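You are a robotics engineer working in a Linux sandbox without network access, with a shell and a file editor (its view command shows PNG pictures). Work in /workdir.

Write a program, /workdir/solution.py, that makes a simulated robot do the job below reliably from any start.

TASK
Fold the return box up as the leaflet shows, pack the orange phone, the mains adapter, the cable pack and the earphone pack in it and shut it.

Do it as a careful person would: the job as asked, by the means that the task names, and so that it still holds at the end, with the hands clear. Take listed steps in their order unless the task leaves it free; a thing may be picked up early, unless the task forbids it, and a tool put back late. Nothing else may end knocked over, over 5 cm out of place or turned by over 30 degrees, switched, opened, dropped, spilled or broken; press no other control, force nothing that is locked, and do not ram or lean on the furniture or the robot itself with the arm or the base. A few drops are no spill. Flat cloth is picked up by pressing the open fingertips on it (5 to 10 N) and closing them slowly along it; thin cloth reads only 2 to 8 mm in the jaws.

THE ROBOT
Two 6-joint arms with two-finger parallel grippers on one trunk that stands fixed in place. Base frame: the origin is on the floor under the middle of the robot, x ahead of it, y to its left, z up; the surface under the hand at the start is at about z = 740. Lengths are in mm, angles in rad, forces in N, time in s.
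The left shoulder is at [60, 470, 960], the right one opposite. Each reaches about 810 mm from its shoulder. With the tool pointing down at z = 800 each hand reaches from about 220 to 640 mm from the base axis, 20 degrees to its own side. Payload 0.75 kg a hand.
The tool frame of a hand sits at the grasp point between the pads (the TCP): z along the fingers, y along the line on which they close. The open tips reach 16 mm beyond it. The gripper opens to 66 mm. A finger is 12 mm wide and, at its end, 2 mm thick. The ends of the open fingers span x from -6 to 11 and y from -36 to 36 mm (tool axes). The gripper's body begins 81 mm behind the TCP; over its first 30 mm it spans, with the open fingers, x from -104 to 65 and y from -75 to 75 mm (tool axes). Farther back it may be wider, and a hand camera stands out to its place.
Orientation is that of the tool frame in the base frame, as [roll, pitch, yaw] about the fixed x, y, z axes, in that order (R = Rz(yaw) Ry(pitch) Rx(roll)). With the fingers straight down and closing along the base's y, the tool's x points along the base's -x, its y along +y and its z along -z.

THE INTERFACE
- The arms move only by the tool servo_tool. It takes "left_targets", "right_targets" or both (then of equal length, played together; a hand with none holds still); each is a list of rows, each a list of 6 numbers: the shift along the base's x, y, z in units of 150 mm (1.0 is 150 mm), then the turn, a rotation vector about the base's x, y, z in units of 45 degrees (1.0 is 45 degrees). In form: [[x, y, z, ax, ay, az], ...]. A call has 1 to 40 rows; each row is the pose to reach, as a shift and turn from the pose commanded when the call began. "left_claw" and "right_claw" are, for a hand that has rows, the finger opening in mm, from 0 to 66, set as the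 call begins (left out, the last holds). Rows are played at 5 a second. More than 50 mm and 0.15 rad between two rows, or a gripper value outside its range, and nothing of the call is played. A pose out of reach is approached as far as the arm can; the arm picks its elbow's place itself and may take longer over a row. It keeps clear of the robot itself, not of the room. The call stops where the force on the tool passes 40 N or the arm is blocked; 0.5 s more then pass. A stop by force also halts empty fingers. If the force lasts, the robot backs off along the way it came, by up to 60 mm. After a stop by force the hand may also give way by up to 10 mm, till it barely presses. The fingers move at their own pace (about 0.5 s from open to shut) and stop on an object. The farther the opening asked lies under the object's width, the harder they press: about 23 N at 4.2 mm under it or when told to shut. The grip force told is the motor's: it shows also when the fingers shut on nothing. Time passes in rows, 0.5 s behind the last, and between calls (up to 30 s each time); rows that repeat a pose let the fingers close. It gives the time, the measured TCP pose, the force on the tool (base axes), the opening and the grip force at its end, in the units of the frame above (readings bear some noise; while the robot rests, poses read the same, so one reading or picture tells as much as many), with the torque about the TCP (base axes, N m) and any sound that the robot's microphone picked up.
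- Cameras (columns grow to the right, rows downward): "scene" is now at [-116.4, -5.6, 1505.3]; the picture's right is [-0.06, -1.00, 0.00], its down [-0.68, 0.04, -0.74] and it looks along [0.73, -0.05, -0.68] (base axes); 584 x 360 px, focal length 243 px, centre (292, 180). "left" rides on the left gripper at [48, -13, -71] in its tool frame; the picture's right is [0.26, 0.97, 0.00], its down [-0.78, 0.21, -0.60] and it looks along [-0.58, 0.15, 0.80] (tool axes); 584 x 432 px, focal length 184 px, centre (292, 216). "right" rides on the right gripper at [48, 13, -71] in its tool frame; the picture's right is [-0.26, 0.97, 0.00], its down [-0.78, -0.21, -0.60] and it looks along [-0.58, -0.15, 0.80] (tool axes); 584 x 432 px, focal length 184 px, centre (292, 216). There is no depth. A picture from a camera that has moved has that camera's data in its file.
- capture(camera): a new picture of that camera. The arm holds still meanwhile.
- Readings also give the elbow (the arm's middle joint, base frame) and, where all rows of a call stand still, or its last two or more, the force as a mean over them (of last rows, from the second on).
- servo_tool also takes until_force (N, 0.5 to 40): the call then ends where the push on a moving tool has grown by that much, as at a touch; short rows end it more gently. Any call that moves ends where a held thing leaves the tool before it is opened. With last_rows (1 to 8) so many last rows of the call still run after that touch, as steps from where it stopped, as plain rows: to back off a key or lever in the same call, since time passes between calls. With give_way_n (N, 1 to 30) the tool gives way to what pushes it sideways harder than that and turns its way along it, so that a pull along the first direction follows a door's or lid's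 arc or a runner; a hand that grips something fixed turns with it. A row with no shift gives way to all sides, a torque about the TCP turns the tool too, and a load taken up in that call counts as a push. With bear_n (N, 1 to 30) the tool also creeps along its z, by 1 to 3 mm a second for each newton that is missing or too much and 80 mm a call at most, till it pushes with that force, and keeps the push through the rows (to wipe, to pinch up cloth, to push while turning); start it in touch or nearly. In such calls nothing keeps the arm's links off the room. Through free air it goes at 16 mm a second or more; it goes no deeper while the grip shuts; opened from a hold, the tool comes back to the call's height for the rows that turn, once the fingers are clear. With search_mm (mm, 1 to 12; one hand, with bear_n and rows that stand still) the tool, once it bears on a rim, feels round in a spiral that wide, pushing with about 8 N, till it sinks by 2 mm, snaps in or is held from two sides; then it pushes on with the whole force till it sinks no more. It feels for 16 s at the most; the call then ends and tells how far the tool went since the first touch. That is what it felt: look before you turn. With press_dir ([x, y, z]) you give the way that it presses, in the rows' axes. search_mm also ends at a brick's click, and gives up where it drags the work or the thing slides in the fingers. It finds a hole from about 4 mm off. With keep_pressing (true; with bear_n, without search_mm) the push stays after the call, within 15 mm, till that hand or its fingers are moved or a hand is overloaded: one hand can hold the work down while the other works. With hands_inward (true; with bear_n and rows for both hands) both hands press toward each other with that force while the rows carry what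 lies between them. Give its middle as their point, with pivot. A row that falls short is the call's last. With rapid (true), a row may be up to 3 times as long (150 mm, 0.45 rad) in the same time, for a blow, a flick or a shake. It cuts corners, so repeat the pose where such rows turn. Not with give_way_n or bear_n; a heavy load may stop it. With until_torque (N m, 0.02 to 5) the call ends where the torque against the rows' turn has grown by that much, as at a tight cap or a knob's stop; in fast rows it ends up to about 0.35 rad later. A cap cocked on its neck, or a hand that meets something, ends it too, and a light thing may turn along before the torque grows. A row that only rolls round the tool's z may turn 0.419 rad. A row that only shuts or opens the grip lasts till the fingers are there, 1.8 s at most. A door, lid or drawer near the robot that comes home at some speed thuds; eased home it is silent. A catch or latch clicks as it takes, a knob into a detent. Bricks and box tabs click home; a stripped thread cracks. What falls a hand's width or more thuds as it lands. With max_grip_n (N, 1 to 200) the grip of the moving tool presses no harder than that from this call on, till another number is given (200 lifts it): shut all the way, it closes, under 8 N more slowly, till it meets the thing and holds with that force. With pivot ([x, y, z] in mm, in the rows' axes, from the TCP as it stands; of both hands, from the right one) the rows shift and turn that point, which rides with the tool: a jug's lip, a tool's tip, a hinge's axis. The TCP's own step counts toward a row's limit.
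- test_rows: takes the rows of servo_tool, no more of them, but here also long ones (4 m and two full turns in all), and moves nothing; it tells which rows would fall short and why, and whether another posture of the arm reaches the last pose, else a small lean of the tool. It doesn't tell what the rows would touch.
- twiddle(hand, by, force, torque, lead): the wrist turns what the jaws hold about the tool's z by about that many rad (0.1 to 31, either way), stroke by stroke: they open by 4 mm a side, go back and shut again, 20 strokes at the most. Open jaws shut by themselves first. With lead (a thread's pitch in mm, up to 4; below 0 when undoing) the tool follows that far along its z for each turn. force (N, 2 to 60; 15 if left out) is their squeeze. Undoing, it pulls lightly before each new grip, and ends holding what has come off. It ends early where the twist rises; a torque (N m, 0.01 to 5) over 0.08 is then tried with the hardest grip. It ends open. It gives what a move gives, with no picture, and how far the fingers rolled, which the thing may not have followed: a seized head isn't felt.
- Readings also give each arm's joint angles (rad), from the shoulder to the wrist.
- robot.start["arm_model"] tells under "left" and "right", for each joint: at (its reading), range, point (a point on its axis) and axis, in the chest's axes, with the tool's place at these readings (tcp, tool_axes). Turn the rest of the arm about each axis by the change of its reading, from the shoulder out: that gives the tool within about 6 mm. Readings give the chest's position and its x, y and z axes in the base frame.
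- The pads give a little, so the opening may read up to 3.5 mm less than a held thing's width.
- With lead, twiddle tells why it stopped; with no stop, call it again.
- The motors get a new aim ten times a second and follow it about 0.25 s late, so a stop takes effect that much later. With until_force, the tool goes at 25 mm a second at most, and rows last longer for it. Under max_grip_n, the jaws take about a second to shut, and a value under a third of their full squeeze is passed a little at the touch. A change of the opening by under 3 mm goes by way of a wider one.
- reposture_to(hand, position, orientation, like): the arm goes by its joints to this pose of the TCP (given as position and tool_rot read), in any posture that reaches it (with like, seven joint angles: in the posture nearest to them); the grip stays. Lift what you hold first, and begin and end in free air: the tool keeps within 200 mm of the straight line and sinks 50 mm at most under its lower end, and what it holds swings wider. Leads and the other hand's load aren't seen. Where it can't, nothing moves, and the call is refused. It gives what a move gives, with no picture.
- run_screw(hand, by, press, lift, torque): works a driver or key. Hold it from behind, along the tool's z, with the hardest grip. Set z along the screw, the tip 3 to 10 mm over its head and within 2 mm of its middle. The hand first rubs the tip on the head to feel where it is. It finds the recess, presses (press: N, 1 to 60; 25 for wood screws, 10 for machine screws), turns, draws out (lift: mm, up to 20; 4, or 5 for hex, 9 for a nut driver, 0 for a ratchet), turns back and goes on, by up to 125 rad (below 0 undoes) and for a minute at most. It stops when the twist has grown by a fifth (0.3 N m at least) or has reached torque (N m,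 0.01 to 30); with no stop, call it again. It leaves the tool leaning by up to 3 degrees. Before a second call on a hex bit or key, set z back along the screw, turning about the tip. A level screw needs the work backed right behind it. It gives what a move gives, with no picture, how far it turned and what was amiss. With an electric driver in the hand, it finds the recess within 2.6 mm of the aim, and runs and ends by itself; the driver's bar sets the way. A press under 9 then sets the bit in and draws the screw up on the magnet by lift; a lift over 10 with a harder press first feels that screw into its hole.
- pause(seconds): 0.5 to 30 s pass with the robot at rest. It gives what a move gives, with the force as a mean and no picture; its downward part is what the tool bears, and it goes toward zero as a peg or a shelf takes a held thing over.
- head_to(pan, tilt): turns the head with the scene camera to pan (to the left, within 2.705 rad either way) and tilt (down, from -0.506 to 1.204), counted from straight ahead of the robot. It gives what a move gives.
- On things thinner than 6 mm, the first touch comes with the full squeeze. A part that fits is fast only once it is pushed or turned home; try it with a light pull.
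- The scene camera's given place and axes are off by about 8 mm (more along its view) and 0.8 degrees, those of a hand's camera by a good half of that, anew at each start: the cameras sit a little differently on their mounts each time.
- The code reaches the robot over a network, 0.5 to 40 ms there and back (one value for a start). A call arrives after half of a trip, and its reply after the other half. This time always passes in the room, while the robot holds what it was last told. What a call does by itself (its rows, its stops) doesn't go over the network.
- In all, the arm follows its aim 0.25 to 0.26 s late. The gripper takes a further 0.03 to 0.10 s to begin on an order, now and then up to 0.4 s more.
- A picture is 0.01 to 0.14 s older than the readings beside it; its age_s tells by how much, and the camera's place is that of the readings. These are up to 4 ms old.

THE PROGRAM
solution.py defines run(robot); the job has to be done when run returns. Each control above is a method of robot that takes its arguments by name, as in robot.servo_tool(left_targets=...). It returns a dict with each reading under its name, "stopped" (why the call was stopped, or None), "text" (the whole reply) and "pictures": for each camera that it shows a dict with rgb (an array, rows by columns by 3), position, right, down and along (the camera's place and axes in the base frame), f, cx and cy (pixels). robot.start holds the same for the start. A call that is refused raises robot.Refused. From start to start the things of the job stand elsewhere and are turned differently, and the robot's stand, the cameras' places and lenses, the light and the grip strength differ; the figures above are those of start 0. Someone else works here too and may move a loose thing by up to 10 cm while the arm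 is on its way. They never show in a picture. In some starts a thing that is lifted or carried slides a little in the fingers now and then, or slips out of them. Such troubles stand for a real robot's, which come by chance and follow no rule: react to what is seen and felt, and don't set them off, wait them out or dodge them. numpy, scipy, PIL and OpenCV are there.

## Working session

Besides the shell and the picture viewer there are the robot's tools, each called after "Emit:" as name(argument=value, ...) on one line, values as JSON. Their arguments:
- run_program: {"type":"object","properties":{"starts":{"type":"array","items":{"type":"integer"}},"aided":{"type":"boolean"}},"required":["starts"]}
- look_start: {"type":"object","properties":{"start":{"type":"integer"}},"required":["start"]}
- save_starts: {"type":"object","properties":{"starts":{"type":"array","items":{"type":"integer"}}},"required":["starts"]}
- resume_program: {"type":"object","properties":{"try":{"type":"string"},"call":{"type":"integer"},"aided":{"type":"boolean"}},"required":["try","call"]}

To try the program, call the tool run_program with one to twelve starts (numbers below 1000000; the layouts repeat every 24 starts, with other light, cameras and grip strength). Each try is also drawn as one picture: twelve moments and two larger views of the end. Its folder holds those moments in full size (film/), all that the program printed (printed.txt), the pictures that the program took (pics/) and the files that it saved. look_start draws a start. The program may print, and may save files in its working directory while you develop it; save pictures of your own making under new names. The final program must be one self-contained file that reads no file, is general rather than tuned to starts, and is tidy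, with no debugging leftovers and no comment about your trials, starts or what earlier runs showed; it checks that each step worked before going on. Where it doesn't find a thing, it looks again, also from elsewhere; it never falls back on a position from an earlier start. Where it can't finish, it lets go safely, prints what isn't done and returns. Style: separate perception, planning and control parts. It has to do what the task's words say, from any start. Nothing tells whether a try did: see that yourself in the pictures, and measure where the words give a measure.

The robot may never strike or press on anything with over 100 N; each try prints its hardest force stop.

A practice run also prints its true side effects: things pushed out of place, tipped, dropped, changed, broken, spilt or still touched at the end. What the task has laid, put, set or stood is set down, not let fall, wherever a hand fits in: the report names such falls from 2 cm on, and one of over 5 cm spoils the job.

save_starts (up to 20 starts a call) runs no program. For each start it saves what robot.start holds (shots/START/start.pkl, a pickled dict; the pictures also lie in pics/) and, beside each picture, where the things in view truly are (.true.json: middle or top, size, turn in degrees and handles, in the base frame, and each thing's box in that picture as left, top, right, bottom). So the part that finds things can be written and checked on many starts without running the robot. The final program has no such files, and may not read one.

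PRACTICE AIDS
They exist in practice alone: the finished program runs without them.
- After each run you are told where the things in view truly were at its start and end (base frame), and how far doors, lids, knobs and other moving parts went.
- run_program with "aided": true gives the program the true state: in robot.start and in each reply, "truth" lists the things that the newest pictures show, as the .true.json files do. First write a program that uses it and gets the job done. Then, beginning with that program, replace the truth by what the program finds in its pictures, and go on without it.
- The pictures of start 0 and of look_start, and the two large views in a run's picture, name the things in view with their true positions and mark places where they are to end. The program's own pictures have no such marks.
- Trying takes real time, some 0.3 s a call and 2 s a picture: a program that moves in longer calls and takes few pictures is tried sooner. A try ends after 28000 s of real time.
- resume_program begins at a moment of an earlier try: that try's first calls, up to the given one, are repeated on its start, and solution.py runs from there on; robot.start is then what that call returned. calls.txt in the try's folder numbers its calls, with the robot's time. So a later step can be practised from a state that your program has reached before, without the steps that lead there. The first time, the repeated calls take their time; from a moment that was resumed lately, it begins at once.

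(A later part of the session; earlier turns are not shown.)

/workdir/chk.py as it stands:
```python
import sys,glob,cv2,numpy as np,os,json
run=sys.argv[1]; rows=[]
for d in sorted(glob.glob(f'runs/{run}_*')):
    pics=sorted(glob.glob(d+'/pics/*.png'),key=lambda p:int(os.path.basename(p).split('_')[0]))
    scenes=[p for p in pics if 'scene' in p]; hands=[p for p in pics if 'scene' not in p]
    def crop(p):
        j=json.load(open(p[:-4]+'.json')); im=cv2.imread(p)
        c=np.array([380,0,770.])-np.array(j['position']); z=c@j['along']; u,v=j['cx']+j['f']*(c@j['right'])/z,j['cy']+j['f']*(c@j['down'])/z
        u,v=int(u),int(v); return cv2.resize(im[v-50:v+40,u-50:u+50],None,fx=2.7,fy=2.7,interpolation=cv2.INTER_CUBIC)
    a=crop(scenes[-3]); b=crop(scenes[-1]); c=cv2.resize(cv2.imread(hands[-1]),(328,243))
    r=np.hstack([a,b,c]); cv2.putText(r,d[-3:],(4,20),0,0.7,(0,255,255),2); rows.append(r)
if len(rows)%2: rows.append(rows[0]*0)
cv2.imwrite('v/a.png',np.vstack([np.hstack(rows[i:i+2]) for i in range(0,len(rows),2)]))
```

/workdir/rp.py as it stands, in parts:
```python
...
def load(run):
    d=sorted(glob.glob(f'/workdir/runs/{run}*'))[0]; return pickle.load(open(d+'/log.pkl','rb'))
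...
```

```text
truly, at the start (base frame, mm): return box middle [428.0, -48.0, 741.0], turned -150.0 degrees; orange phone middle [551.0, 345.0, 748.0], turned -51.0 degrees; return box inside top [429.0, -49.0, 743.0], turned -150.0 degrees; mains adapter middle [338.0, 221.0, 751.0], turned 114.0 degrees; cable pack middle [332.0, -282.0, 750.0], turned -179.0 degrees; earphone pack middle [309.0, -377.0, 749.0], turned -141.0 degrees; return box inner wall middle [351.0, 85.0, 741.0], turned to -0.0 degrees (shut 90.0, open 0.0); return box wall top middle [365.0, 61.0, 741.0], turned to -0.0 degrees (shut 90.0, open 0.0); return box right back ear middle [371.0, -195.0, 741.0], turned to 0.0 degrees (shut 90.0, open 0.0); return box front wall middle [379.0, 37.0, 741.0], turned to -0.0 degrees (shut 90.0, open 0.0); return box right lid wing middle [429.0, -274.0, 741.0], turned to 0.0 degrees (shut 90.0, open 0.0); return box right side middle [322.0, -110.0, 741.0], turned to 0.0 degrees (shut 90.0, open 0.0); return box left front ear middle [485.0, 101.0, 741.0], turned to -0.0 degrees (shut 90.0, open 0.0); return box right front ear middle [271.0, -24.0, 741.0], turned to -0.0 degrees (shut 90.0, open 0.0); return box back wall middle [478.0, -133.0, 741.0], turned to -0.0 degrees (shut 90.0, open 0.0); return box lid middle [525.0, -214.0, 741.0], turned to 0.0 degrees (shut 90.0, open 0.0)
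truly, at the end (base frame, mm): return box middle [374.0, 5.0, 741.0], turned -179.0 degrees; white plug middle [310.0, 463.0, 744.0], turned 0.0 degrees; blue plug middle [400.0, 478.0, 744.0], turned 0.0 degrees; black plug middle [355.0, 675.0, 745.0], turned 0.0 degrees; return box wall top middle [372.0, 76.0, 791.0], turned to 83.6 degrees (shut 90.0, open 0.0); return box front wall middle [372.0, 80.0, 766.0], turned to 89.4 degrees (shut 90.0, open 0.0); return box back wall middle [376.0, -70.0, 766.0], turned to 87.6 degrees (shut 90.0, open 0.0); return box inner wall middle [372.0, 73.0, 767.0], turned to 95.5 degrees (shut 90.0, open 0.0)
truly, parts that move: return box inner wall turns from 90 (shut) to 0 (open) degrees: -0 at the start, -0 to 108.2 on the way, 95.5 at the end; return box wall top turns from 90 (shut) to 0 (open) degrees: -0 at the start, -0 to 98 on the way, 83.6 at the end; return box right back ear turns from 90 (shut) to 0 (open) degrees: 0 at the start, -58.4 to 154.1 on the way, 89.4 at the end; return box front wall turns from 90 (shut) to 0 (open) degrees: -0 at the start, -0.1 to 90.7 on the way, 89.4 at the end; return box right lid wing turns from 90 (shut) to 0 (open) degrees: 0 at the start, 0 to 172 on the way, 100.2 at the end; return box right side turns from 90 (shut) to 0 (open) degrees: 0 at the start, 0 to 154.8 on the way, 89.6 at the end; return box left front ear turns from 90 (shut) to 0 (open) degrees: -0 at the start, -27.9 to 148.8 on the way, 89.6 at the end; return box right front ear turns from 90 (shut) to 0 (open) degrees: -0 at the start, -58.5 to 153.2 on the way, 89.6 at the end
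The box is folded, packed and shut.

start 431: the program ran to its end; ended at 1251 s after 836 calls; force stops 0; side effects: none; picture: runs/114_start431/film.png
truly, at the start (base frame, mm): return box middle [398.0, 44.0, 741.0], turned -154.0 degrees; orange phone middle [528.0, 344.0, 748.0], turned 114.0 degrees; return box inside top [398.0, 43.0, 743.0], turned -154.0 degrees; mains adapter middle [370.0, 308.0, 751.0], turned 7.0 degrees; cable pack middle [354.0, -344.0, 750.0], turned 136.0 degrees; earphone pack middle [519.0, -359.0, 749.0], turned 80.0 degrees; return box wall top middle [343.0, 158.0, 741.0], turned to -0.0 degrees (shut 90.0, open 0.0); return box front wall middle [355.0, 133.0, 741.0], turned to -0.0 degrees (shut 90.0, open 0.0); return box inner wall middle [331.0, 183.0, 741.0], turned to -0.0 degrees (shut 90.0, open 0.0); return box right back ear middle [329.0, -98.0, 741.0], turned to 0.0 degrees (shut 90.0, open 0.0); return box left front ear middle [466.0, 188.0, 741.0], turned to -0.0 degrees (shut 90.0, open 0.0); return box right lid wing middle [380.0, -181.0, 741.0], turned to 0.0 degrees (shut 90.0, open 0.0); return box left side middle [509.0, 98.0, 741.0], turned to 0.0 degrees (shut 90.0, open 0.0); return box right side middle [286.0, -9.0, 741.0], turned to 0.0 degrees (shut 90.0, open 0.0); return box back wall middle [440.0, -45.0, 741.0], turned to -0.0 degrees (shut 90.0, open 0.0); return box right front ear middle [243.0, 81.0, 741.0], turned to -0.0 degrees (shut 90.0, open 0.0)
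truly, at the end (base frame, mm): return box middle [379.0, 6.0, 741.0], turned -178.0 degrees; white plug middle [310.0, 463.0, 744.0], turned 0.0 degrees; blue plug middle [400.0, 478.0, 744.0], turned 0.0 degrees; return box wall top middle [377.0, 77.0, 791.0], turned to 84.8 degrees (shut 90.0, open 0.0); return box front wall middle [377.0, 80.0, 766.0], turned to 89.4 degrees (shut 90.0, open 0.0); return box back wall middle [381.0, -70.0, 766.0], turned to 87.5 degrees (shut 90.0, open 0.0); return box inner wall middle [377.0, 73.0, 767.0], turned to 94.4 degrees (shut 90.0, open 0.0); return box lid flap middle [377.0, 68.0, 769.0], turned to 86.7 degrees (shut 90.0, open 0.0)
truly, parts that move: return box wall top turns from 90 (shut) to 0 (open) degrees: -0 at the start, -0 to 97.9 on the way, 84.8 at the end; return box front wall turns from 90 (shut) to 0 (open) degrees: -0 at the start, -0.1 to 90.8 on the way, 89.4 at the end; return box inner wall turns from 90 (shut) to 0 (open) degrees: -0 at the start, -0 to 108.7 on the way, 94.4 at the end; return box right back ear turns from 90 (shut) to 0 (open) degrees: 0 at the start, -64.1 to 159.7 on the way, 89.4 at the end; return box left front ear turns from 90 (shut) to 0 (open) degrees: -0 at the start, -22.9 to 151 on the way, 89.6 at the end; return box right lid wing turns from 90 (shut) to 0 (open) degrees: 0 at the start, 0 to 172 on the way, 100.2 at the end; return box left side turns from 90 (shut) to 0 (open) degrees: 0 at the start, 0 to 144.6 on the way, 89.5 at the end; return box right side turns from 90 (shut) to 0 (open) degrees: 0 at the start, 0 to 156.5 on the way, 89.7 at the end
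The box is folded, packed and shut.

start 432: the program ran to its end; ended at 1132 s after 725 calls; force stops 0; side effects: none; picture: runs/114_start432/film.png
truly, at the start (base frame, mm): return box middle [408.0, 26.0, 741.0], turned 165.0 degrees; orange phone middle [404.0, 377.0, 748.0], turned 114.0 degrees; return box inside top [408.0, 24.0, 743.0], turned 165.0 degrees; mains adapter middle [635.0, 276.0, 751.0], turned 11.0 degrees; cable pack middle [383.0, -351.0, 750.0], turned -24.0 degrees; earphone pack middle [629.0, -350.0, 749.0], turned 174.0 degrees; return box lid middle [359.0, -160.0, 741.0], turned to -0.0 degrees (shut 90.0, open 0.0); return box back wall middle [383.0, -70.0, 741.0], turned to -0.0 degrees (shut 90.0, open 0.0); return box left lid wing middle [468.0, -192.0, 741.0], turned to 0.0 degrees (shut 90.0, open 0.0); return box left back ear middle [503.0, -100.0, 741.0], turned to 0.0 degrees (shut 90.0, open 0.0); return box lid flap middle [337.0, -246.0, 741.0], turned to 0.0 degrees (shut 90.0, open 0.0); return box right lid wing middle [249.0, -134.0, 741.0], turned to 0.0 degrees (shut 90.0, open 0.0); return box right back ear middle [264.0, -38.0, 741.0], turned to 0.0 degrees (shut 90.0, open 0.0); return box right front ear middle [314.0, 154.0, 741.0], turned to -0.0 degrees (shut 90.0, open 0.0); return box left side middle [528.0, -5.0, 741.0], turned to 0.0 degrees (shut 90.0, open 0.0); return box right side middle [288.0, 57.0, 741.0], turned to 0.0 degrees (shut 90.0, open 0.0)
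truly, at the end (base frame, mm): return box middle [380.0, 0.0, 741.0], turned -179.0 degrees; white plug middle [310.0, 463.0, 744.0], turned 0.0 degrees; blue plug middle [400.0, 478.0, 744.0], turned 0.0 degrees; return box wall top middle [379.0, 71.0, 791.0], turned to 85.0 degrees (shut 90.0, open 0.0); return box back wall middle [381.0, -75.0, 766.0], turned to 87.5 degrees (shut 90.0, open 0.0); return box front wall middle [379.0, 74.0, 766.0], turned to 89.4 degrees (shut 90.0, open 0.0); return box inner wall middle [380.0, 67.0, 767.0], turned to 94.1 degrees (shut 90.0, open 0.0)
truly, parts that move: return box lid turns from 90 (shut) to 0 (open) degrees: -0 at the start, -0.8 to 93.7 on the way, 93.7 at the end; return box back wall turns from 90 (shut) to 0 (open) degrees: -0 at the start, -0.2 to 90.5 on the way, 87.5 at the end; return box left lid wing turns from 90 (shut) to 0 (open) degrees: 0 at the start, 0 to 172 on the way, 99.8 at the end; return box left back ear turns from 90 (shut) to 0 (open) degrees: 0 at the start, -26.2 to 156.5 on the way, 89.4 at the end; return box lid flap turns from 90 (shut) to 0 (open) degrees: 0 at the start, 0 to 121.9 on the way, 86 at the end; return box right lid wing turns from 90 (shut) to 0 (open) degrees: 0 at the start, 0 to 172 on the way, 100 at the end; return box right back ear turns from 90 (shut) to 0 (open) degrees: 0 at the start, -57 to 155.9 on the way, 89.4 at the end; return box right front ear turns from 90 (shut) to 0 (open) degrees: -0 at the start, -57 to 150.3 on the way, 89.6 at the end
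The box is folded, packed and shut.

start 433: the program ran to its end; ended at 1381 s after 917 calls; force stops 0; side effects: none; picture: runs/114_start433/film.png
truly, at the start (base frame, mm): return box middle [438.0, -87.0, 741.0], turned -173.0 degrees; orange phone middle [667.0, 241.0, 748.0], turned -141.0 degrees; return box inside top [438.0, -89.0, 743.0], turned -173.0 degrees; mains adapter middle [539.0, 178.0, 751.0], turned -147.0 degrees; cable pack middle [467.0, -457.0, 750.0], turned 149.0 degrees; earphone pack middle [649.0, -421.0, 749.0], turned -70.0 degrees; return box inner wall middle [418.0, 66.0, 741.0], turned to -0.0 degrees (shut 90.0, open 0.0); return box wall top middle [421.0, 39.0, 741.0], turned to -0.0 degrees (shut 90.0, open 0.0); return box right front ear middle [302.0, -4.0, 741.0], turned to -0.0 degrees (shut 90.0, open 0.0); return box front wall middle [425.0, 11.0, 741.0], turned to -0.0 degrees (shut 90.0, open 0.0); return box lid flap middle [474.0, -366.0, 741.0], turned to 0.0 degrees (shut 90.0, open 0.0); return box lid middle [463.0, -277.0, 741.0], turned to 0.0 degrees (shut 90.0, open 0.0); return box right lid wing middle [351.0, -295.0, 741.0], turned to 0.0 degrees (shut 90.0, open 0.0); return box left lid wing middle [575.0, -266.0, 741.0], turned to 0.0 degrees (shut 90.0, open 0.0); return box back wall middle [450.0, -185.0, 741.0], turned to -0.0 degrees (shut 90.0, open 0.0); return box right side middle [315.0, -103.0, 741.0], turned to 0.0 degrees (shut 90.0, open 0.0)
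truly, at the end (base frame, mm): return box middle [376.0, 6.0, 741.0], turned -179.0 degrees; white plug middle [310.0, 413.0, 744.0], turned 0.0 degrees; blue plug middle [400.0, 428.0, 744.0], turned 0.0 degrees; black plug middle [355.0, 625.0, 745.0], turned 0.0 degrees; return box wall top middle [374.0, 77.0, 791.0], turned to 86.2 degrees (shut 90.0, open 0.0); return box front wall middle [374.0, 80.0, 766.0], turned to 89.4 degrees (shut 90.0, open 0.0); return box inner wall middle [374.0, 73.0, 767.0], turned to 92.9 degrees (shut 90.0, open 0.0); return box lid flap middle [374.0, 68.0, 769.0], turned to 86.5 degrees (shut 90.0, open 0.0); return box back wall middle [377.0, -70.0, 766.0], turned to 87.5 degrees (shut 90.0, open 0.0)
truly, parts that move: return box inner wall turns from 90 (shut) to 0 (open) degrees: -0 at the start, -0.7 to 100.2 on the way, 92.9 at the end; return box wall top turns from 90 (shut) to 0 (open) degrees: -0 at the start, -0.7 to 98.5 on the way, 86.2 at the end; return box right front ear turns from 90 (shut) to 0 (open) degrees: -0 at the start, -54.1 to 150.9 on the way, 89.6 at the end; return box front wall turns from 90 (shut) to 0 (open) degrees: -0 at the start, -0.1 to 90.7 on the way, 89.4 at the end; return box lid flap turns from 90 (shut) to 0 (open) degrees: 0 at the start, 0 to 122.3 on the way, 86.5 at the end; return box lid turns from 90 (shut) to 0 (open) degrees: 0 at the start, -0.4 to 93.2 on the way, 93.2 at the end; return box right lid wing turns from 90 (shut) to 0 (open) degrees: 0 at the start, 0 to 172 on the way, 100.1 at the end; return box left lid wing turns from 90 (shut) to 0 (open) degrees: 0 at the start, 0 to 172 on the way, 99.7 at the end
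The box is folded, packed and shut.

start 436: the program ran to its end; ended at 1323 s after 840 calls; force stops 0; side effects: none; picture: runs/114_start436/film.png
truly, at the start (base frame, mm): return box middle [424.0, -19.0, 741.0], turned 152.0 degrees; orange phone middle [578.0, 271.0, 748.0], turned -153.0 degrees; return box inside top [423.0, -21.0, 743.0], turned 152.0 degrees; mains adapter middle [377.0, 377.0, 751.0], turned 133.0 degrees; cable pack middle [654.0, -306.0, 750.0], turned -124.0 degrees; earphone pack middle [296.0, -370.0, 749.0], turned 92.0 degrees; return box right front ear middle [362.0, 127.0, 741.0], turned to -0.0 degrees (shut 90.0, open 0.0); return box right side middle [315.0, 39.0, 741.0], turned to 0.0 degrees (shut 90.0, open 0.0); return box lid middle [333.0, -189.0, 741.0], turned to -0.0 degrees (shut 90.0, open 0.0); return box back wall middle [377.0, -107.0, 741.0], turned to -0.0 degrees (shut 90.0, open 0.0); return box right lid wing middle [232.0, -138.0, 741.0], turned to 0.0 degrees (shut 90.0, open 0.0); return box front wall middle [471.0, 68.0, 741.0], turned to -0.0 degrees (shut 90.0, open 0.0); return box wall top middle [484.0, 92.0, 741.0], turned to -0.0 degrees (shut 90.0, open 0.0); return box right back ear middle [269.0, -48.0, 741.0], turned to 0.0 degrees (shut 90.0, open 0.0); return box inner wall middle [497.0, 116.0, 741.0], turned to -0.0 degrees (shut 90.0, open 0.0); return box lid flap middle [291.0, -267.0, 741.0], turned to 0.0 degrees (shut 90.0, open 0.0)
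truly, at the end (base frame, mm): return box middle [403.0, 100.0, 741.0], turned -175.0 degrees; white plug middle [310.0, 463.0, 744.0], turned 0.0 degrees; blue plug middle [400.0, 478.0, 744.0], turned 0.0 degrees; return box wall top middle [396.0, 171.0, 791.0], turned to 83.6 degrees (shut 90.0, open 0.0); return box lid flap middle [397.0, 161.0, 800.0], turned to 92.5 degrees (shut 90.0, open 0.0); return box front wall middle [396.0, 174.0, 766.0], turned to 89.4 degrees (shut 90.0, open 0.0); return box inner wall middle [397.0, 167.0, 767.0], turned to 95.5 degrees (shut 90.0, open 0.0); return box lid middle [404.0, 90.0, 805.0], turned to 81.2 degrees (shut 90.0, open 0.0); return box right lid wing middle [314.0, 89.0, 789.0], turned to 106.7 degrees (shut 90.0, open 0.0); return box right side middle [305.0, 91.0, 766.0], turned to 91.6 degrees (shut 90.0, open 0.0); return box left side middle [501.0, 109.0, 766.0], turned to 91.5 degrees (shut 90.0, open 0.0)
truly, parts that move: return box right front ear turns from 90 (shut) to 0 (open) degrees: -0 at the start, -61 to 149.1 on the way, 89.6 at the end; return box right side turns from 90 (shut) to 0 (open) degrees: 0 at the start, 0 to 155.5 on the way, 91.6 at the end; return box lid turns from 90 (shut) to 0 (open) degrees: -0 at the start, -0.6 to 81.7 on the way, 81.2 at the end; return box back wall turns from 90 (shut) to 0 (open) degrees: -0 at the start, -1.2 to 90.9 on the way, 86.3 at the end; return box right lid wing turns from 90 (shut) to 0 (open) degrees: 0 at the start, 0 to 172 on the way, 106.7 at the end; return box front wall turns from 90 (shut) to 0 (open) degrees: -0 at the start, -0.1 to 90.6 on the way, 89.4 at the end; return box wall top turns from 90 (shut) to 0 (open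) degrees: -0 at the start, -0 to 98 on the way, 83.6 at the end; return box right back ear turns from 90 (shut) to 0 (open) degrees: 0 at the start, -61 to 157.3 on the way, 89.5 at the end
Trouble while trying to pack the cable pack: a finger came down on the cable pack
Trouble while trying to pack the cable pack: a finger came down on the cable pack
Trouble while trying to pack the orange phone: a finger came down on the orange phone
Trouble while trying to shut the box: the box is not where it was
Trouble while trying to shut the box: the box is not where it was
Stopped: could not shut the box. Not done: shut.

start 438: the program ran to its end; ended at 1103 s after 712 calls; force stops 0; side effects: none; picture: runs/114_start438/film.png
truly, at the start (base frame, mm): return box middle [398.0, -26.0, 741.0], turned 178.0 degrees; orange phone middle [581.0, 311.0, 748.0], turned 4.0 degrees; return box inside top [398.0, -28.0, 743.0], turned 178.0 degrees; mains adapter middle [299.0, 193.0, 751.0], turned 176.0 degrees; cable pack middle [422.0, -422.0, 750.0], turned 96.0 degrees; earphone pack middle [637.0, -383.0, 749.0], turned -23.0 degrees; return box right back ear middle [272.0, -120.0, 741.0], turned to 0.0 degrees (shut 90.0, open 0.0); return box right lid wing middle [279.0, -218.0, 741.0], turned to 0.0 degrees (shut 90.0, open 0.0); return box back wall middle [395.0, -125.0, 741.0], turned to -0.0 degrees (shut 90.0, open 0.0); return box lid middle [393.0, -218.0, 741.0], turned to 0.0 degrees (shut 90.0, open 0.0); return box right front ear middle [278.0, 78.0, 741.0], turned to -0.0 degrees (shut 90.0, open 0.0); return box right side middle [275.0, -22.0, 741.0], turned to 0.0 degrees (shut 90.0, open 0.0); return box lid flap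 middle [390.0, -307.0, 741.0], turned to 0.0 degrees (shut 90.0, open 0.0); return box front wall middle [401.0, 73.0, 741.0], turned to -0.0 degrees (shut 90.0, open 0.0); return box wall top middle [402.0, 101.0, 741.0], turned to -0.0 degrees (shut 90.0, open 0.0); return box inner wall middle [403.0, 128.0, 741.0], turned to -0.0 degrees (shut 90.0, open 0.0)
truly, at the end (base frame, mm): return box middle [373.0, 9.0, 741.0], turned -178.0 degrees; blue plug middle [350.0, 428.0, 744.0], turned 0.0 degrees; white plug middle [260.0, 413.0, 744.0], turned 0.0 degrees; black plug middle [305.0, 625.0, 745.0], turned 0.0 degrees; return box wall top middle [371.0, 80.0, 791.0], turned to 83.5 degrees (shut 90.0, open 0.0); return box front wall middle [371.0, 83.0, 766.0], turned to 89.4 degrees (shut 90.0, open 0.0); return box back wall middle [376.0, -67.0, 766.0], turned to 87.6 degrees (shut 90.0, open 0.0); return box inner wall middle [371.0, 76.0, 767.0], turned to 95.6 degrees (shut 90.0, open 0.0)
truly, parts that move: return box right back ear turns from 90 (shut) to 0 (open) degrees: 0 at the start, -63.9 to 159 on the way, 89.4 at the end; return box right lid wing turns from 90 (shut) to 0 (open) degrees: 0 at the start, 0 to 172 on the way, 100.3 at the end; return box back wall turns from 90 (shut) to 0 (open) degrees: -0 at the start, -0.3 to 90.5 on the way, 87.6 at the end; return box lid turns from 90 (shut) to 0 (open) degrees: 0 at the start, -0.6 to 94 on the way, 94 at the end; return box right front ear turns from 90 (shut) to 0 (open) degrees: -0 at the start, -64 to 151.8 on the way, 89.6 at the end; return box right side turns from 90 (shut) to 0 (open) degrees: 0 at the start, 0 to 156.5 on the way, 89.6 at the end; return box lid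 flap turns from 90 (shut) to 0 (open) degrees: 0 at the start, 0 to 120.9 on the way, 85.8 at the end; return box front wall turns from 90 (shut) to 0 (open) degrees: -0 at the start, -0.2 to 90.6 on the way, 89.4 at the end
The box is folded, packed and shut.

start 440: the program ran to its end; ended at 1135 s after 732 calls; force stops 0; side effects: none; picture: runs/114_start440/film.png
truly, at the start (base frame, mm): return box middle [416.0, -26.0, 741.0], turned 156.0 degrees; orange phone middle [483.0, 309.0, 748.0], turned 153.0 degrees; return box inside top [416.0, -28.0, 743.0], turned 156.0 degrees; mains adapter middle [345.0, 265.0, 751.0], turned -108.0 degrees; cable pack middle [506.0, -360.0, 750.0], turned -95.0 degrees; earphone pack middle [560.0, -199.0, 749.0], turned 89.0 degrees; return box right front ear middle [344.0, 115.0, 741.0], turned to -0.0 degrees (shut 90.0, open 0.0); return box right side middle [303.0, 24.0, 741.0], turned to 0.0 degrees (shut 90.0, open 0.0); return box front wall middle [456.0, 64.0, 741.0], turned to -0.0 degrees (shut 90.0, open 0.0); return box wall top middle [468.0, 90.0, 741.0], turned to -0.0 degrees (shut 90.0, open 0.0); return box inner wall middle [479.0, 115.0, 741.0], turned to -0.0 degrees (shut 90.0, open 0.0); return box lid middle [339.0, -202.0, 741.0], turned to -0.0 degrees (shut 90.0, open 0.0); return box right back ear middle [264.0, -66.0, 741.0], turned to 0.0 degrees (shut 90.0, open 0.0); return box back wall middle [377.0, -117.0, 741.0], turned to -0.0 degrees (shut 90.0, open 0.0); return box right lid wing middle [234.0, -159.0, 741.0], turned to 0.0 degrees (shut 90.0, open 0.0); return box lid flap middle [303.0, -284.0, 741.0], turned to 0.0 degrees (shut 90.0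, open 0.0)
truly, at the end (base frame, mm): return box middle [385.0, 3.0, 741.0], turned -179.0 degrees; white plug middle [310.0, 463.0, 744.0], turned 0.0 degrees; blue plug middle [400.0, 478.0, 744.0], turned 0.0 degrees; black plug middle [355.0, 675.0, 745.0], turned 0.0 degrees; return box wall top middle [384.0, 74.0, 791.0], turned to 87.4 degrees (shut 90.0, open 0.0); return box front wall middle [384.0, 78.0, 766.0], turned to 89.4 degrees (shut 90.0, open 0.0); return box inner wall middle [384.0, 70.0, 767.0], turned to 91.7 degrees (shut 90.0, open 0.0); return box back wall middle [387.0, -72.0, 766.0], turned to 87.5 degrees (shut 90.0, open 0.0); return box lid flap middle [384.0, 66.0, 769.0], turned to 86.5 degrees (shut 90.0, open 0.0)
truly, parts that move: return box right front ear turns from 90 (shut) to 0 (open) degrees: -0 at the start, -58.1 to 149.2 on the way, 89.6 at the end; return box right side turns from 90 (shut) to 0 (open) degrees: 0 at the start, 0 to 154.7 on the way, 89.7 at the end; return box front wall turns from 90 (shut) to 0 (open) degrees: -0 at the start, -0.1 to 90.7 on the way, 89.4 at the end; return box wall top turns from 90 (shut) to 0 (open) degrees: -0 at the start, -0 to 98.4 on the way, 87.4 at the end; return box inner wall turns from 90 (shut) to 0 (open) degrees: -0 at the start, -0 to 100.9 on the way, 91.7 at the end; return box lid turns from 90 (shut) to 0 (open) degrees: -0 at the start, -0.5 to 93.2 on the way, 93.2 at the end; return box right back ear turns from 90 (shut) to 0 (open) degrees: 0 at the start, -58.1 to 157.3 on the way, 89.4 at the end; return box back wall turns from 90 (shut) to 0 (open) degrees: -0 at the start, -0.8 to 90.5 on the way, 87.5 at the end
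The box is folded, packed and shut.

start 441: the program ran to its end; ended at 1299 s after 854 calls; force stops 0; side effects: none; picture: runs/114_start441/film.png
truly, at the start (base frame, mm): return box middle [463.0, -105.0, 741.0], turned 2.0 degrees; orange phone middle [497.0, 301.0, 748.0], turned 38.0 degrees; return box inside top [463.0, -103.0, 743.0], turned 2.0 degrees; mains adapter middle [315.0, 342.0, 751.0], turned 132.0 degrees; cable pack middle [650.0, -376.0, 750.0], turned 33.0 degrees; earphone pack middle [321.0, -376.0, 749.0], turned -45.0 degrees; return box left lid wing middle [343.0, 87.0, 741.0], turned to 0.0 degrees (shut 90.0, open 0.0); return box left back ear middle [336.0, -11.0, 741.0], turned to 0.0 degrees (shut 90.0, open 0.0); return box lid middle [456.0, 88.0, 741.0], turned to 0.0 degrees (shut 90.0, open 0.0); return box back wall middle [460.0, -6.0, 741.0], turned to -0.0 degrees (shut 90.0, open 0.0); return box lid flap middle [453.0, 177.0, 741.0], turned to 0.0 degrees (shut 90.0, open 0.0); return box left side middle [340.0, -109.0, 741.0], turned to 0.0 degrees (shut 90.0, open 0.0); return box left front ear middle [343.0, -209.0, 741.0], turned to -0.0 degrees (shut 90.0, open 0.0); return box front wall middle [467.0, -203.0, 741.0], turned to -0.0 degrees (shut 90.0, open 0.0); return box wall top middle [468.0, -231.0, 741.0], turned to -0.0 degrees (shut 90.0, open 0.0); return box right lid wing middle [569.0, 95.0, 741.0], turned to 0.0 degrees (shut 90.0, open 0.0)
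truly, at the end (base frame, mm): return box middle [369.0, -10.0, 741.0], turned -2.0 degrees; orange phone middle [396.0, -27.0, 751.0], turned 89.0 degrees; return box inside top [369.0, -9.0, 743.0], turned -2.0 degrees; mains adapter middle [314.0, -30.0, 754.0], turned 88.0 degrees; cable pack middle [409.0, 33.0, 753.0], turned 173.0 degrees; earphone pack middle [331.0, 30.0, 752.0], turned 178.0 degrees; white plug middle [310.0, 463.0, 744.0], turned 0.0 degrees; blue plug middle [400.0, 478.0, 744.0], turned 0.0 degrees; black plug middle [355.0, 675.0, 745.0], turned 0.0 degrees; return box wall top middle [367.0, -81.0, 791.0], turned to 85.9 degrees (shut 90.0, open 0.0); return box front wall middle [367.0, -85.0, 766.0], turned to 89.4 degrees (shut 90.0, open 0.0); return box left front ear middle [297.0, -79.0, 766.0], turned to 89.6 degrees (shut 90.0, open 0.0); return box inner wall middle [367.0, -77.0, 767.0], turned to 93.2 degrees (shut 90.0, open 0.0); return box lid flap middle [367.0, -73.0, 770.0], turned to 87.2 degrees (shut 90.0, open 0.0); return box back wall middle [371.0, 65.0, 766.0], turned to 87.5 degrees (shut 90.0, open 0.0); return box left back ear middle [300.0, 63.0, 766.0], turned to 89.6 degrees (shut 90.0, open 0.0)
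truly, parts that move: return box left lid wing turns from 90 (shut) to 0 (open) degrees: 0 at the start, 0 to 172 on the way, 100.7 at the end; return box left back ear turns from 90 (shut) to 0 (open) degrees: 0 at the start, -65.8 to 158.9 on the way, 89.6 at the end; return box lid turns from 90 (shut) to 0 (open) degrees: 0 at the start, -0.5 to 92.5 on the way, 92.5 at the end; return box back wall turns from 90 (shut) to 0 (open) degrees: -0 at the start, -1.6 to 90.6 on the way, 87.5 at the end; return box lid flap turns from 90 (shut) to 0 (open) degrees: 0 at the start, 0 to 124.7 on the way, 87.2 at the end; return box left side turns from 90 (shut) to 0 (open) degrees: 0 at the start, 0 to 157 on the way, 89.7 at the end; return box left front ear turns from 90 (shut) to 0 (open) degrees: -0 at the start, -65.9 to 149.8 on the way, 89.6 at the end; return box front wall turns from 90 (shut) to 0 (open) degrees: -0 at the start, -0.1 to 90.7 on the way, 89.4 at the end
Not in sight: earphone pack
Trouble while trying to pack the earphone pack: the earphone pack is not in sight
The box is folded, packed and shut.

start 442: the program ran to its end; ended at 1237 s after 806 calls; force stops 0; side effects: none; picture: runs/114_start442/film.png
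truly, at the start (base frame, mm): return box middle [422.0, -56.0, 741.0], turned 148.0 degrees; orange phone middle [400.0, 316.0, 748.0], turned -131.0 degrees; return box inside top [421.0, -57.0, 743.0], turned 148.0 degrees; mains adapter middle [358.0, 210.0, 751.0], turned 126.0 degrees; cable pack middle [611.0, -361.0, 750.0], turned 70.0 degrees; earphone pack middle [437.0, -398.0, 749.0], turned 167.0 degrees; return box lid middle [319.0, -218.0, 741.0], turned to -0.0 degrees (shut 90.0, open 0.0); return box left lid wing middle [413.0, -281.0, 741.0], turned to 0.0 degrees (shut 90.0, open 0.0); return box lid flap middle [271.0, -293.0, 741.0], turned to 0.0 degrees (shut 90.0, open 0.0); return box right front ear middle [370.0, 95.0, 741.0], turned to -0.0 degrees (shut 90.0, open 0.0); return box back wall middle [369.0, -139.0, 741.0], turned to -0.0 degrees (shut 90.0, open 0.0); return box left back ear middle [474.0, -204.0, 741.0], turned to 0.0 degrees (shut 90.0, open 0.0); return box right side middle [317.0, 10.0, 741.0], turned to 0.0 degrees (shut 90.0, open 0.0); return box right lid wing middle [222.0, -160.0, 741.0], turned to 0.0 degrees (shut 90.0, open 0.0); return box front wall middle [474.0, 28.0, 741.0], turned to -0.0 degrees (shut 90.0, open 0.0); return box wall top middle [489.0, 52.0, 741.0], turned to -0.0 degrees (shut 90.0, open 0.0)
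truly, at the end (base frame, mm): return box middle [375.0, 6.0, 741.0], turned -178.0 degrees; white plug middle [310.0, 413.0, 744.0], turned 0.0 degrees; blue plug middle [400.0, 428.0, 744.0], turned 0.0 degrees; black plug middle [355.0, 625.0, 745.0], turned 0.0 degrees; return box wall top middle [372.0, 77.0, 791.0], turned to 84.2 degrees (shut 90.0, open 0.0); return box front wall middle [372.0, 80.0, 766.0], turned to 89.4 degrees (shut 90.0, open 0.0); return box back wall middle [377.0, -69.0, 766.0], turned to 87.6 degrees (shut 90.0, open 0.0); return box inner wall middle [372.0, 73.0, 767.0], turned to 94.9 degrees (shut 90.0, open 0.0)
truly, parts that move: return box lid turns from 90 (shut) to 0 (open) degrees: -0 at the start, -0.2 to 94.3 on the way, 94.3 at the end; return box left lid wing turns from 90 (shut) to 0 (open) degrees: 0 at the start, 0 to 172 on the way, 100 at the end; return box lid flap turns from 90 (shut) to 0 (open) degrees: 0 at the start, 0 to 125.1 on the way, 85.5 at the end; return box right front ear turns from 90 (shut) to 0 (open) degrees: -0 at the start, -38.6 to 150.5 on the way, 89.6 at the end; return box back wall turns from 90 (shut) to 0 (open) degrees: -0 at the start, -0.3 to 90.5 on the way, 87.6 at the end; return box left back ear turns from 90 (shut) to 0 (open) degrees: 0 at the start, -27.6 to 156.5 on the way, 89.4 at the end; return box right side turns from 90 (shut) to 0 (open) degrees: 0 at the start, 0 to 149.4 on the way, 89.6 at the end; return box right lid wing turns from 90 (shut) to 0 (open) degrees: 0 at the start, 0 to 172 on the way, 100.1 at the end
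The box is folded, packed and shut.
```

```bash
cd /workdir && python chk.py 114
```

```text
(no output)
```

View /workdir/v/a.png

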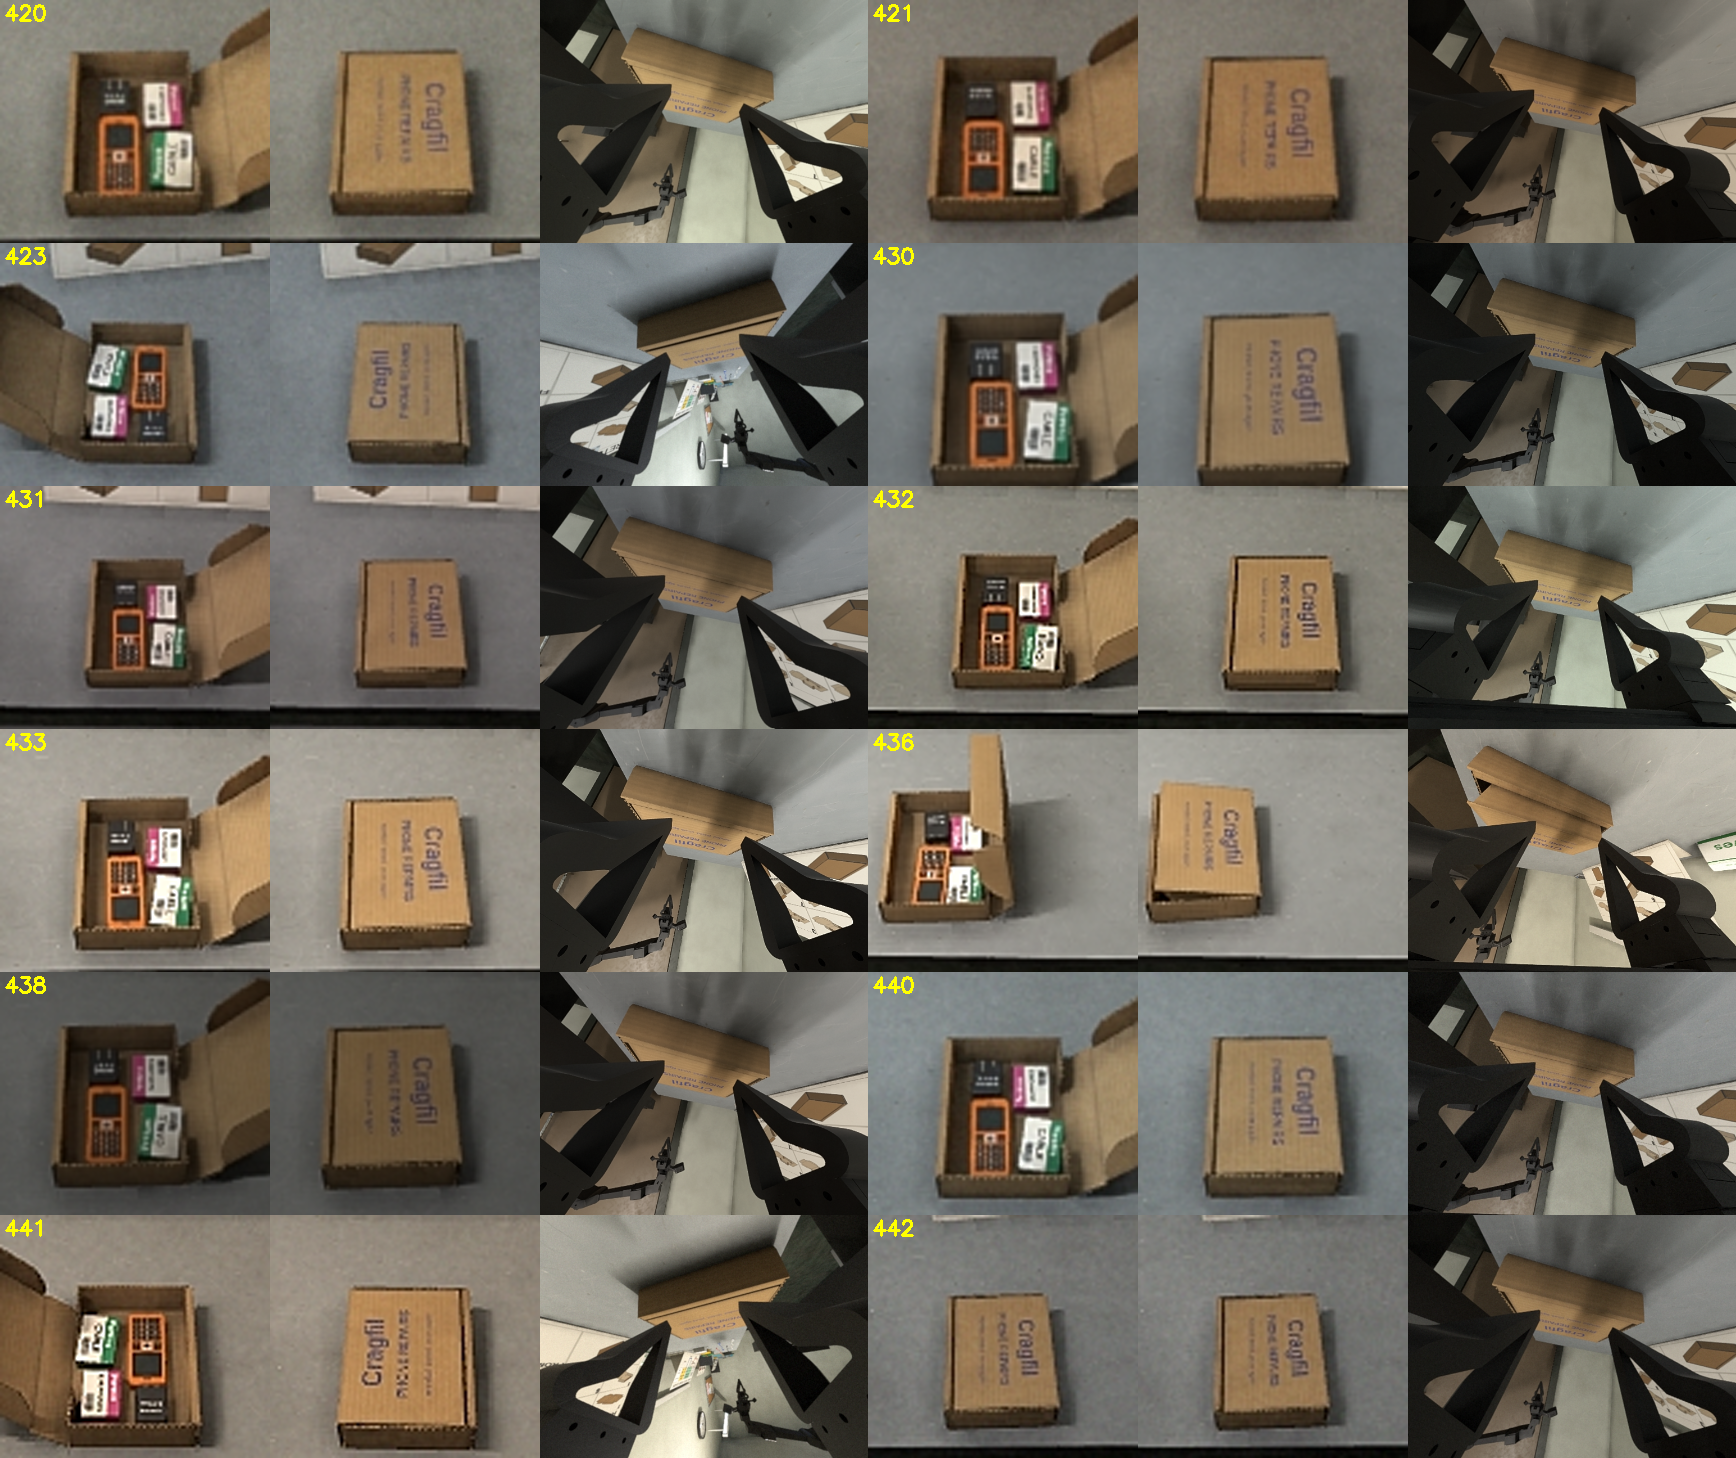

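```bash
cd /workdir && python - <<'EOF'
import cv2,numpy as np,glob,os,json
def crop(p):
    j=json.load(open(p[:-4]+'.json')); im=cv2.imread(p)
    c=np.array([380,20,770.])-np.array(j['position']); z=c@j['along']; u,v=int(j['cx']+j['f']*(c@j['right'])/z),int(j['cy']+j['f']*(c@j['down'])/z)
    return cv2.resize(im[v-55:v+35,u-60:u+60],(320,240),interpolation=cv2.INTER_CUBIC)
def sheet(pics):
    out=[]
    for p in pics:
        im=crop(p) if 'scene' in p else cv2.resize(cv2.imread(p),(320,240)); cv2.putText(im,p.split('/')[1][-3:]+' '+os.path.basename(p)[:-4],(3,16),0,0.55,(0,255,255),2); out.append(im)
    while len(out)%6: out.append(out[0]*0)
    return np.vstack([np.hstack(out[i:i+6]) for i in range(0,len(out),6)])
P=lambda s: sorted(glob.glob(f'runs/114_start{s}/pics/*.png'),key=lambda p:int(os.path.basename(p).split('_')[0]))
cv2.imwrite('v/b.png',sheet(P(436)[-41:]+[p for p in P(442) if 'scene' in p][-5:-4]))
EOF
grep -n "def see_item" -A22 src/eyes.py; grep -n "def lies_inside" -B22 -A22 src/layout.py
```

```text
90:    def see_item(self, hand, name, shift=0.5):
91-        """Refine an item's pose with a hand's camera, searching farther out if it has been moved."""
92-        view = self.take(hand)
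93-        self.follow_box(view, shift)
94-        distance = np.linalg.norm(GROUND - self.items[name][:2, 3], axis=2)
95-        if self.search(view, name, distance < 35) or self.search(view, name, distance < 150):
96-            return True
97-        self.ruled_out[name] = distance < 25
98-        return False
99-
100-    def see_held(self, hand, name, pose):
101-        """How far a level item that should be at pose has slid along itself in the hand."""
102-        self.items[name] = pose
103-        view = self.take(hand)
104-        if not self.follow_box(view, 1.5):
105-            self.find_box(8.0)
106-        return slid_by(view, name, pose)
148-    (x, y), _ = SLOTS[name]
149-    sign = np.sign(place[:2, 0] @ (SHOULDERS[hand] - place[:3, 3])[:2])
150-    x *= sign
151-    if beside is not None:
152-        side = -np.sign(sum(beside))
153-        x = side * ((max(side * beside) + WING_EDGE) / 2 + 1)
154-    middle = apply(place, [x, y, HALF_CARD])
155-    return upright(*middle[:2], heading(sign * place[:3, 0]), middle[2])
156-
157-
158-def span_in_box(name, pose, place):
159-    x = apply(inverse(place), item_corners(name, pose))[:, 0]
160-    return np.array([x.min(), x.max()])
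161-
162-
163-def fills_slot(name, pose, slot, place):
164-    """Whether the item keeps clear of the wings and of its neighbour's room."""
165-    span, wanted = span_in_box(name, pose, place), span_in_box(name, slot, place)
166-    clear = np.abs(span).max() < WING_EDGE - 0.5 and abs(span.mean()) > abs(wanted.mean()) - 5
167-    return clear and lies_inside(name, pose, place)
168-
169-
170:def lies_inside(name, pose, place, slack=0.0):
171-    """Whether the item lies on the base and leaves room for the flap."""
172-    x, y, _ = apply(inverse(place), item_corners(name, pose)).T
173-    return np.abs(x).max() < 93 + slack and -60 - slack < y.min() and y.max() < 80
174-
175-
176-def gate_pose(name, place, hand):
177-    """Where an item waits beside the box before it goes over the side wall."""
178-    slot = slot_pose(name, place, hand)
179-    sign = np.sign(slot[:3, 0] @ place[:3, 0])
180-    return frame(slot[:3, :3], apply(place, [sign * (125 + ITEMS[name][0] / 2), -10, -HALF_CARD]))
```

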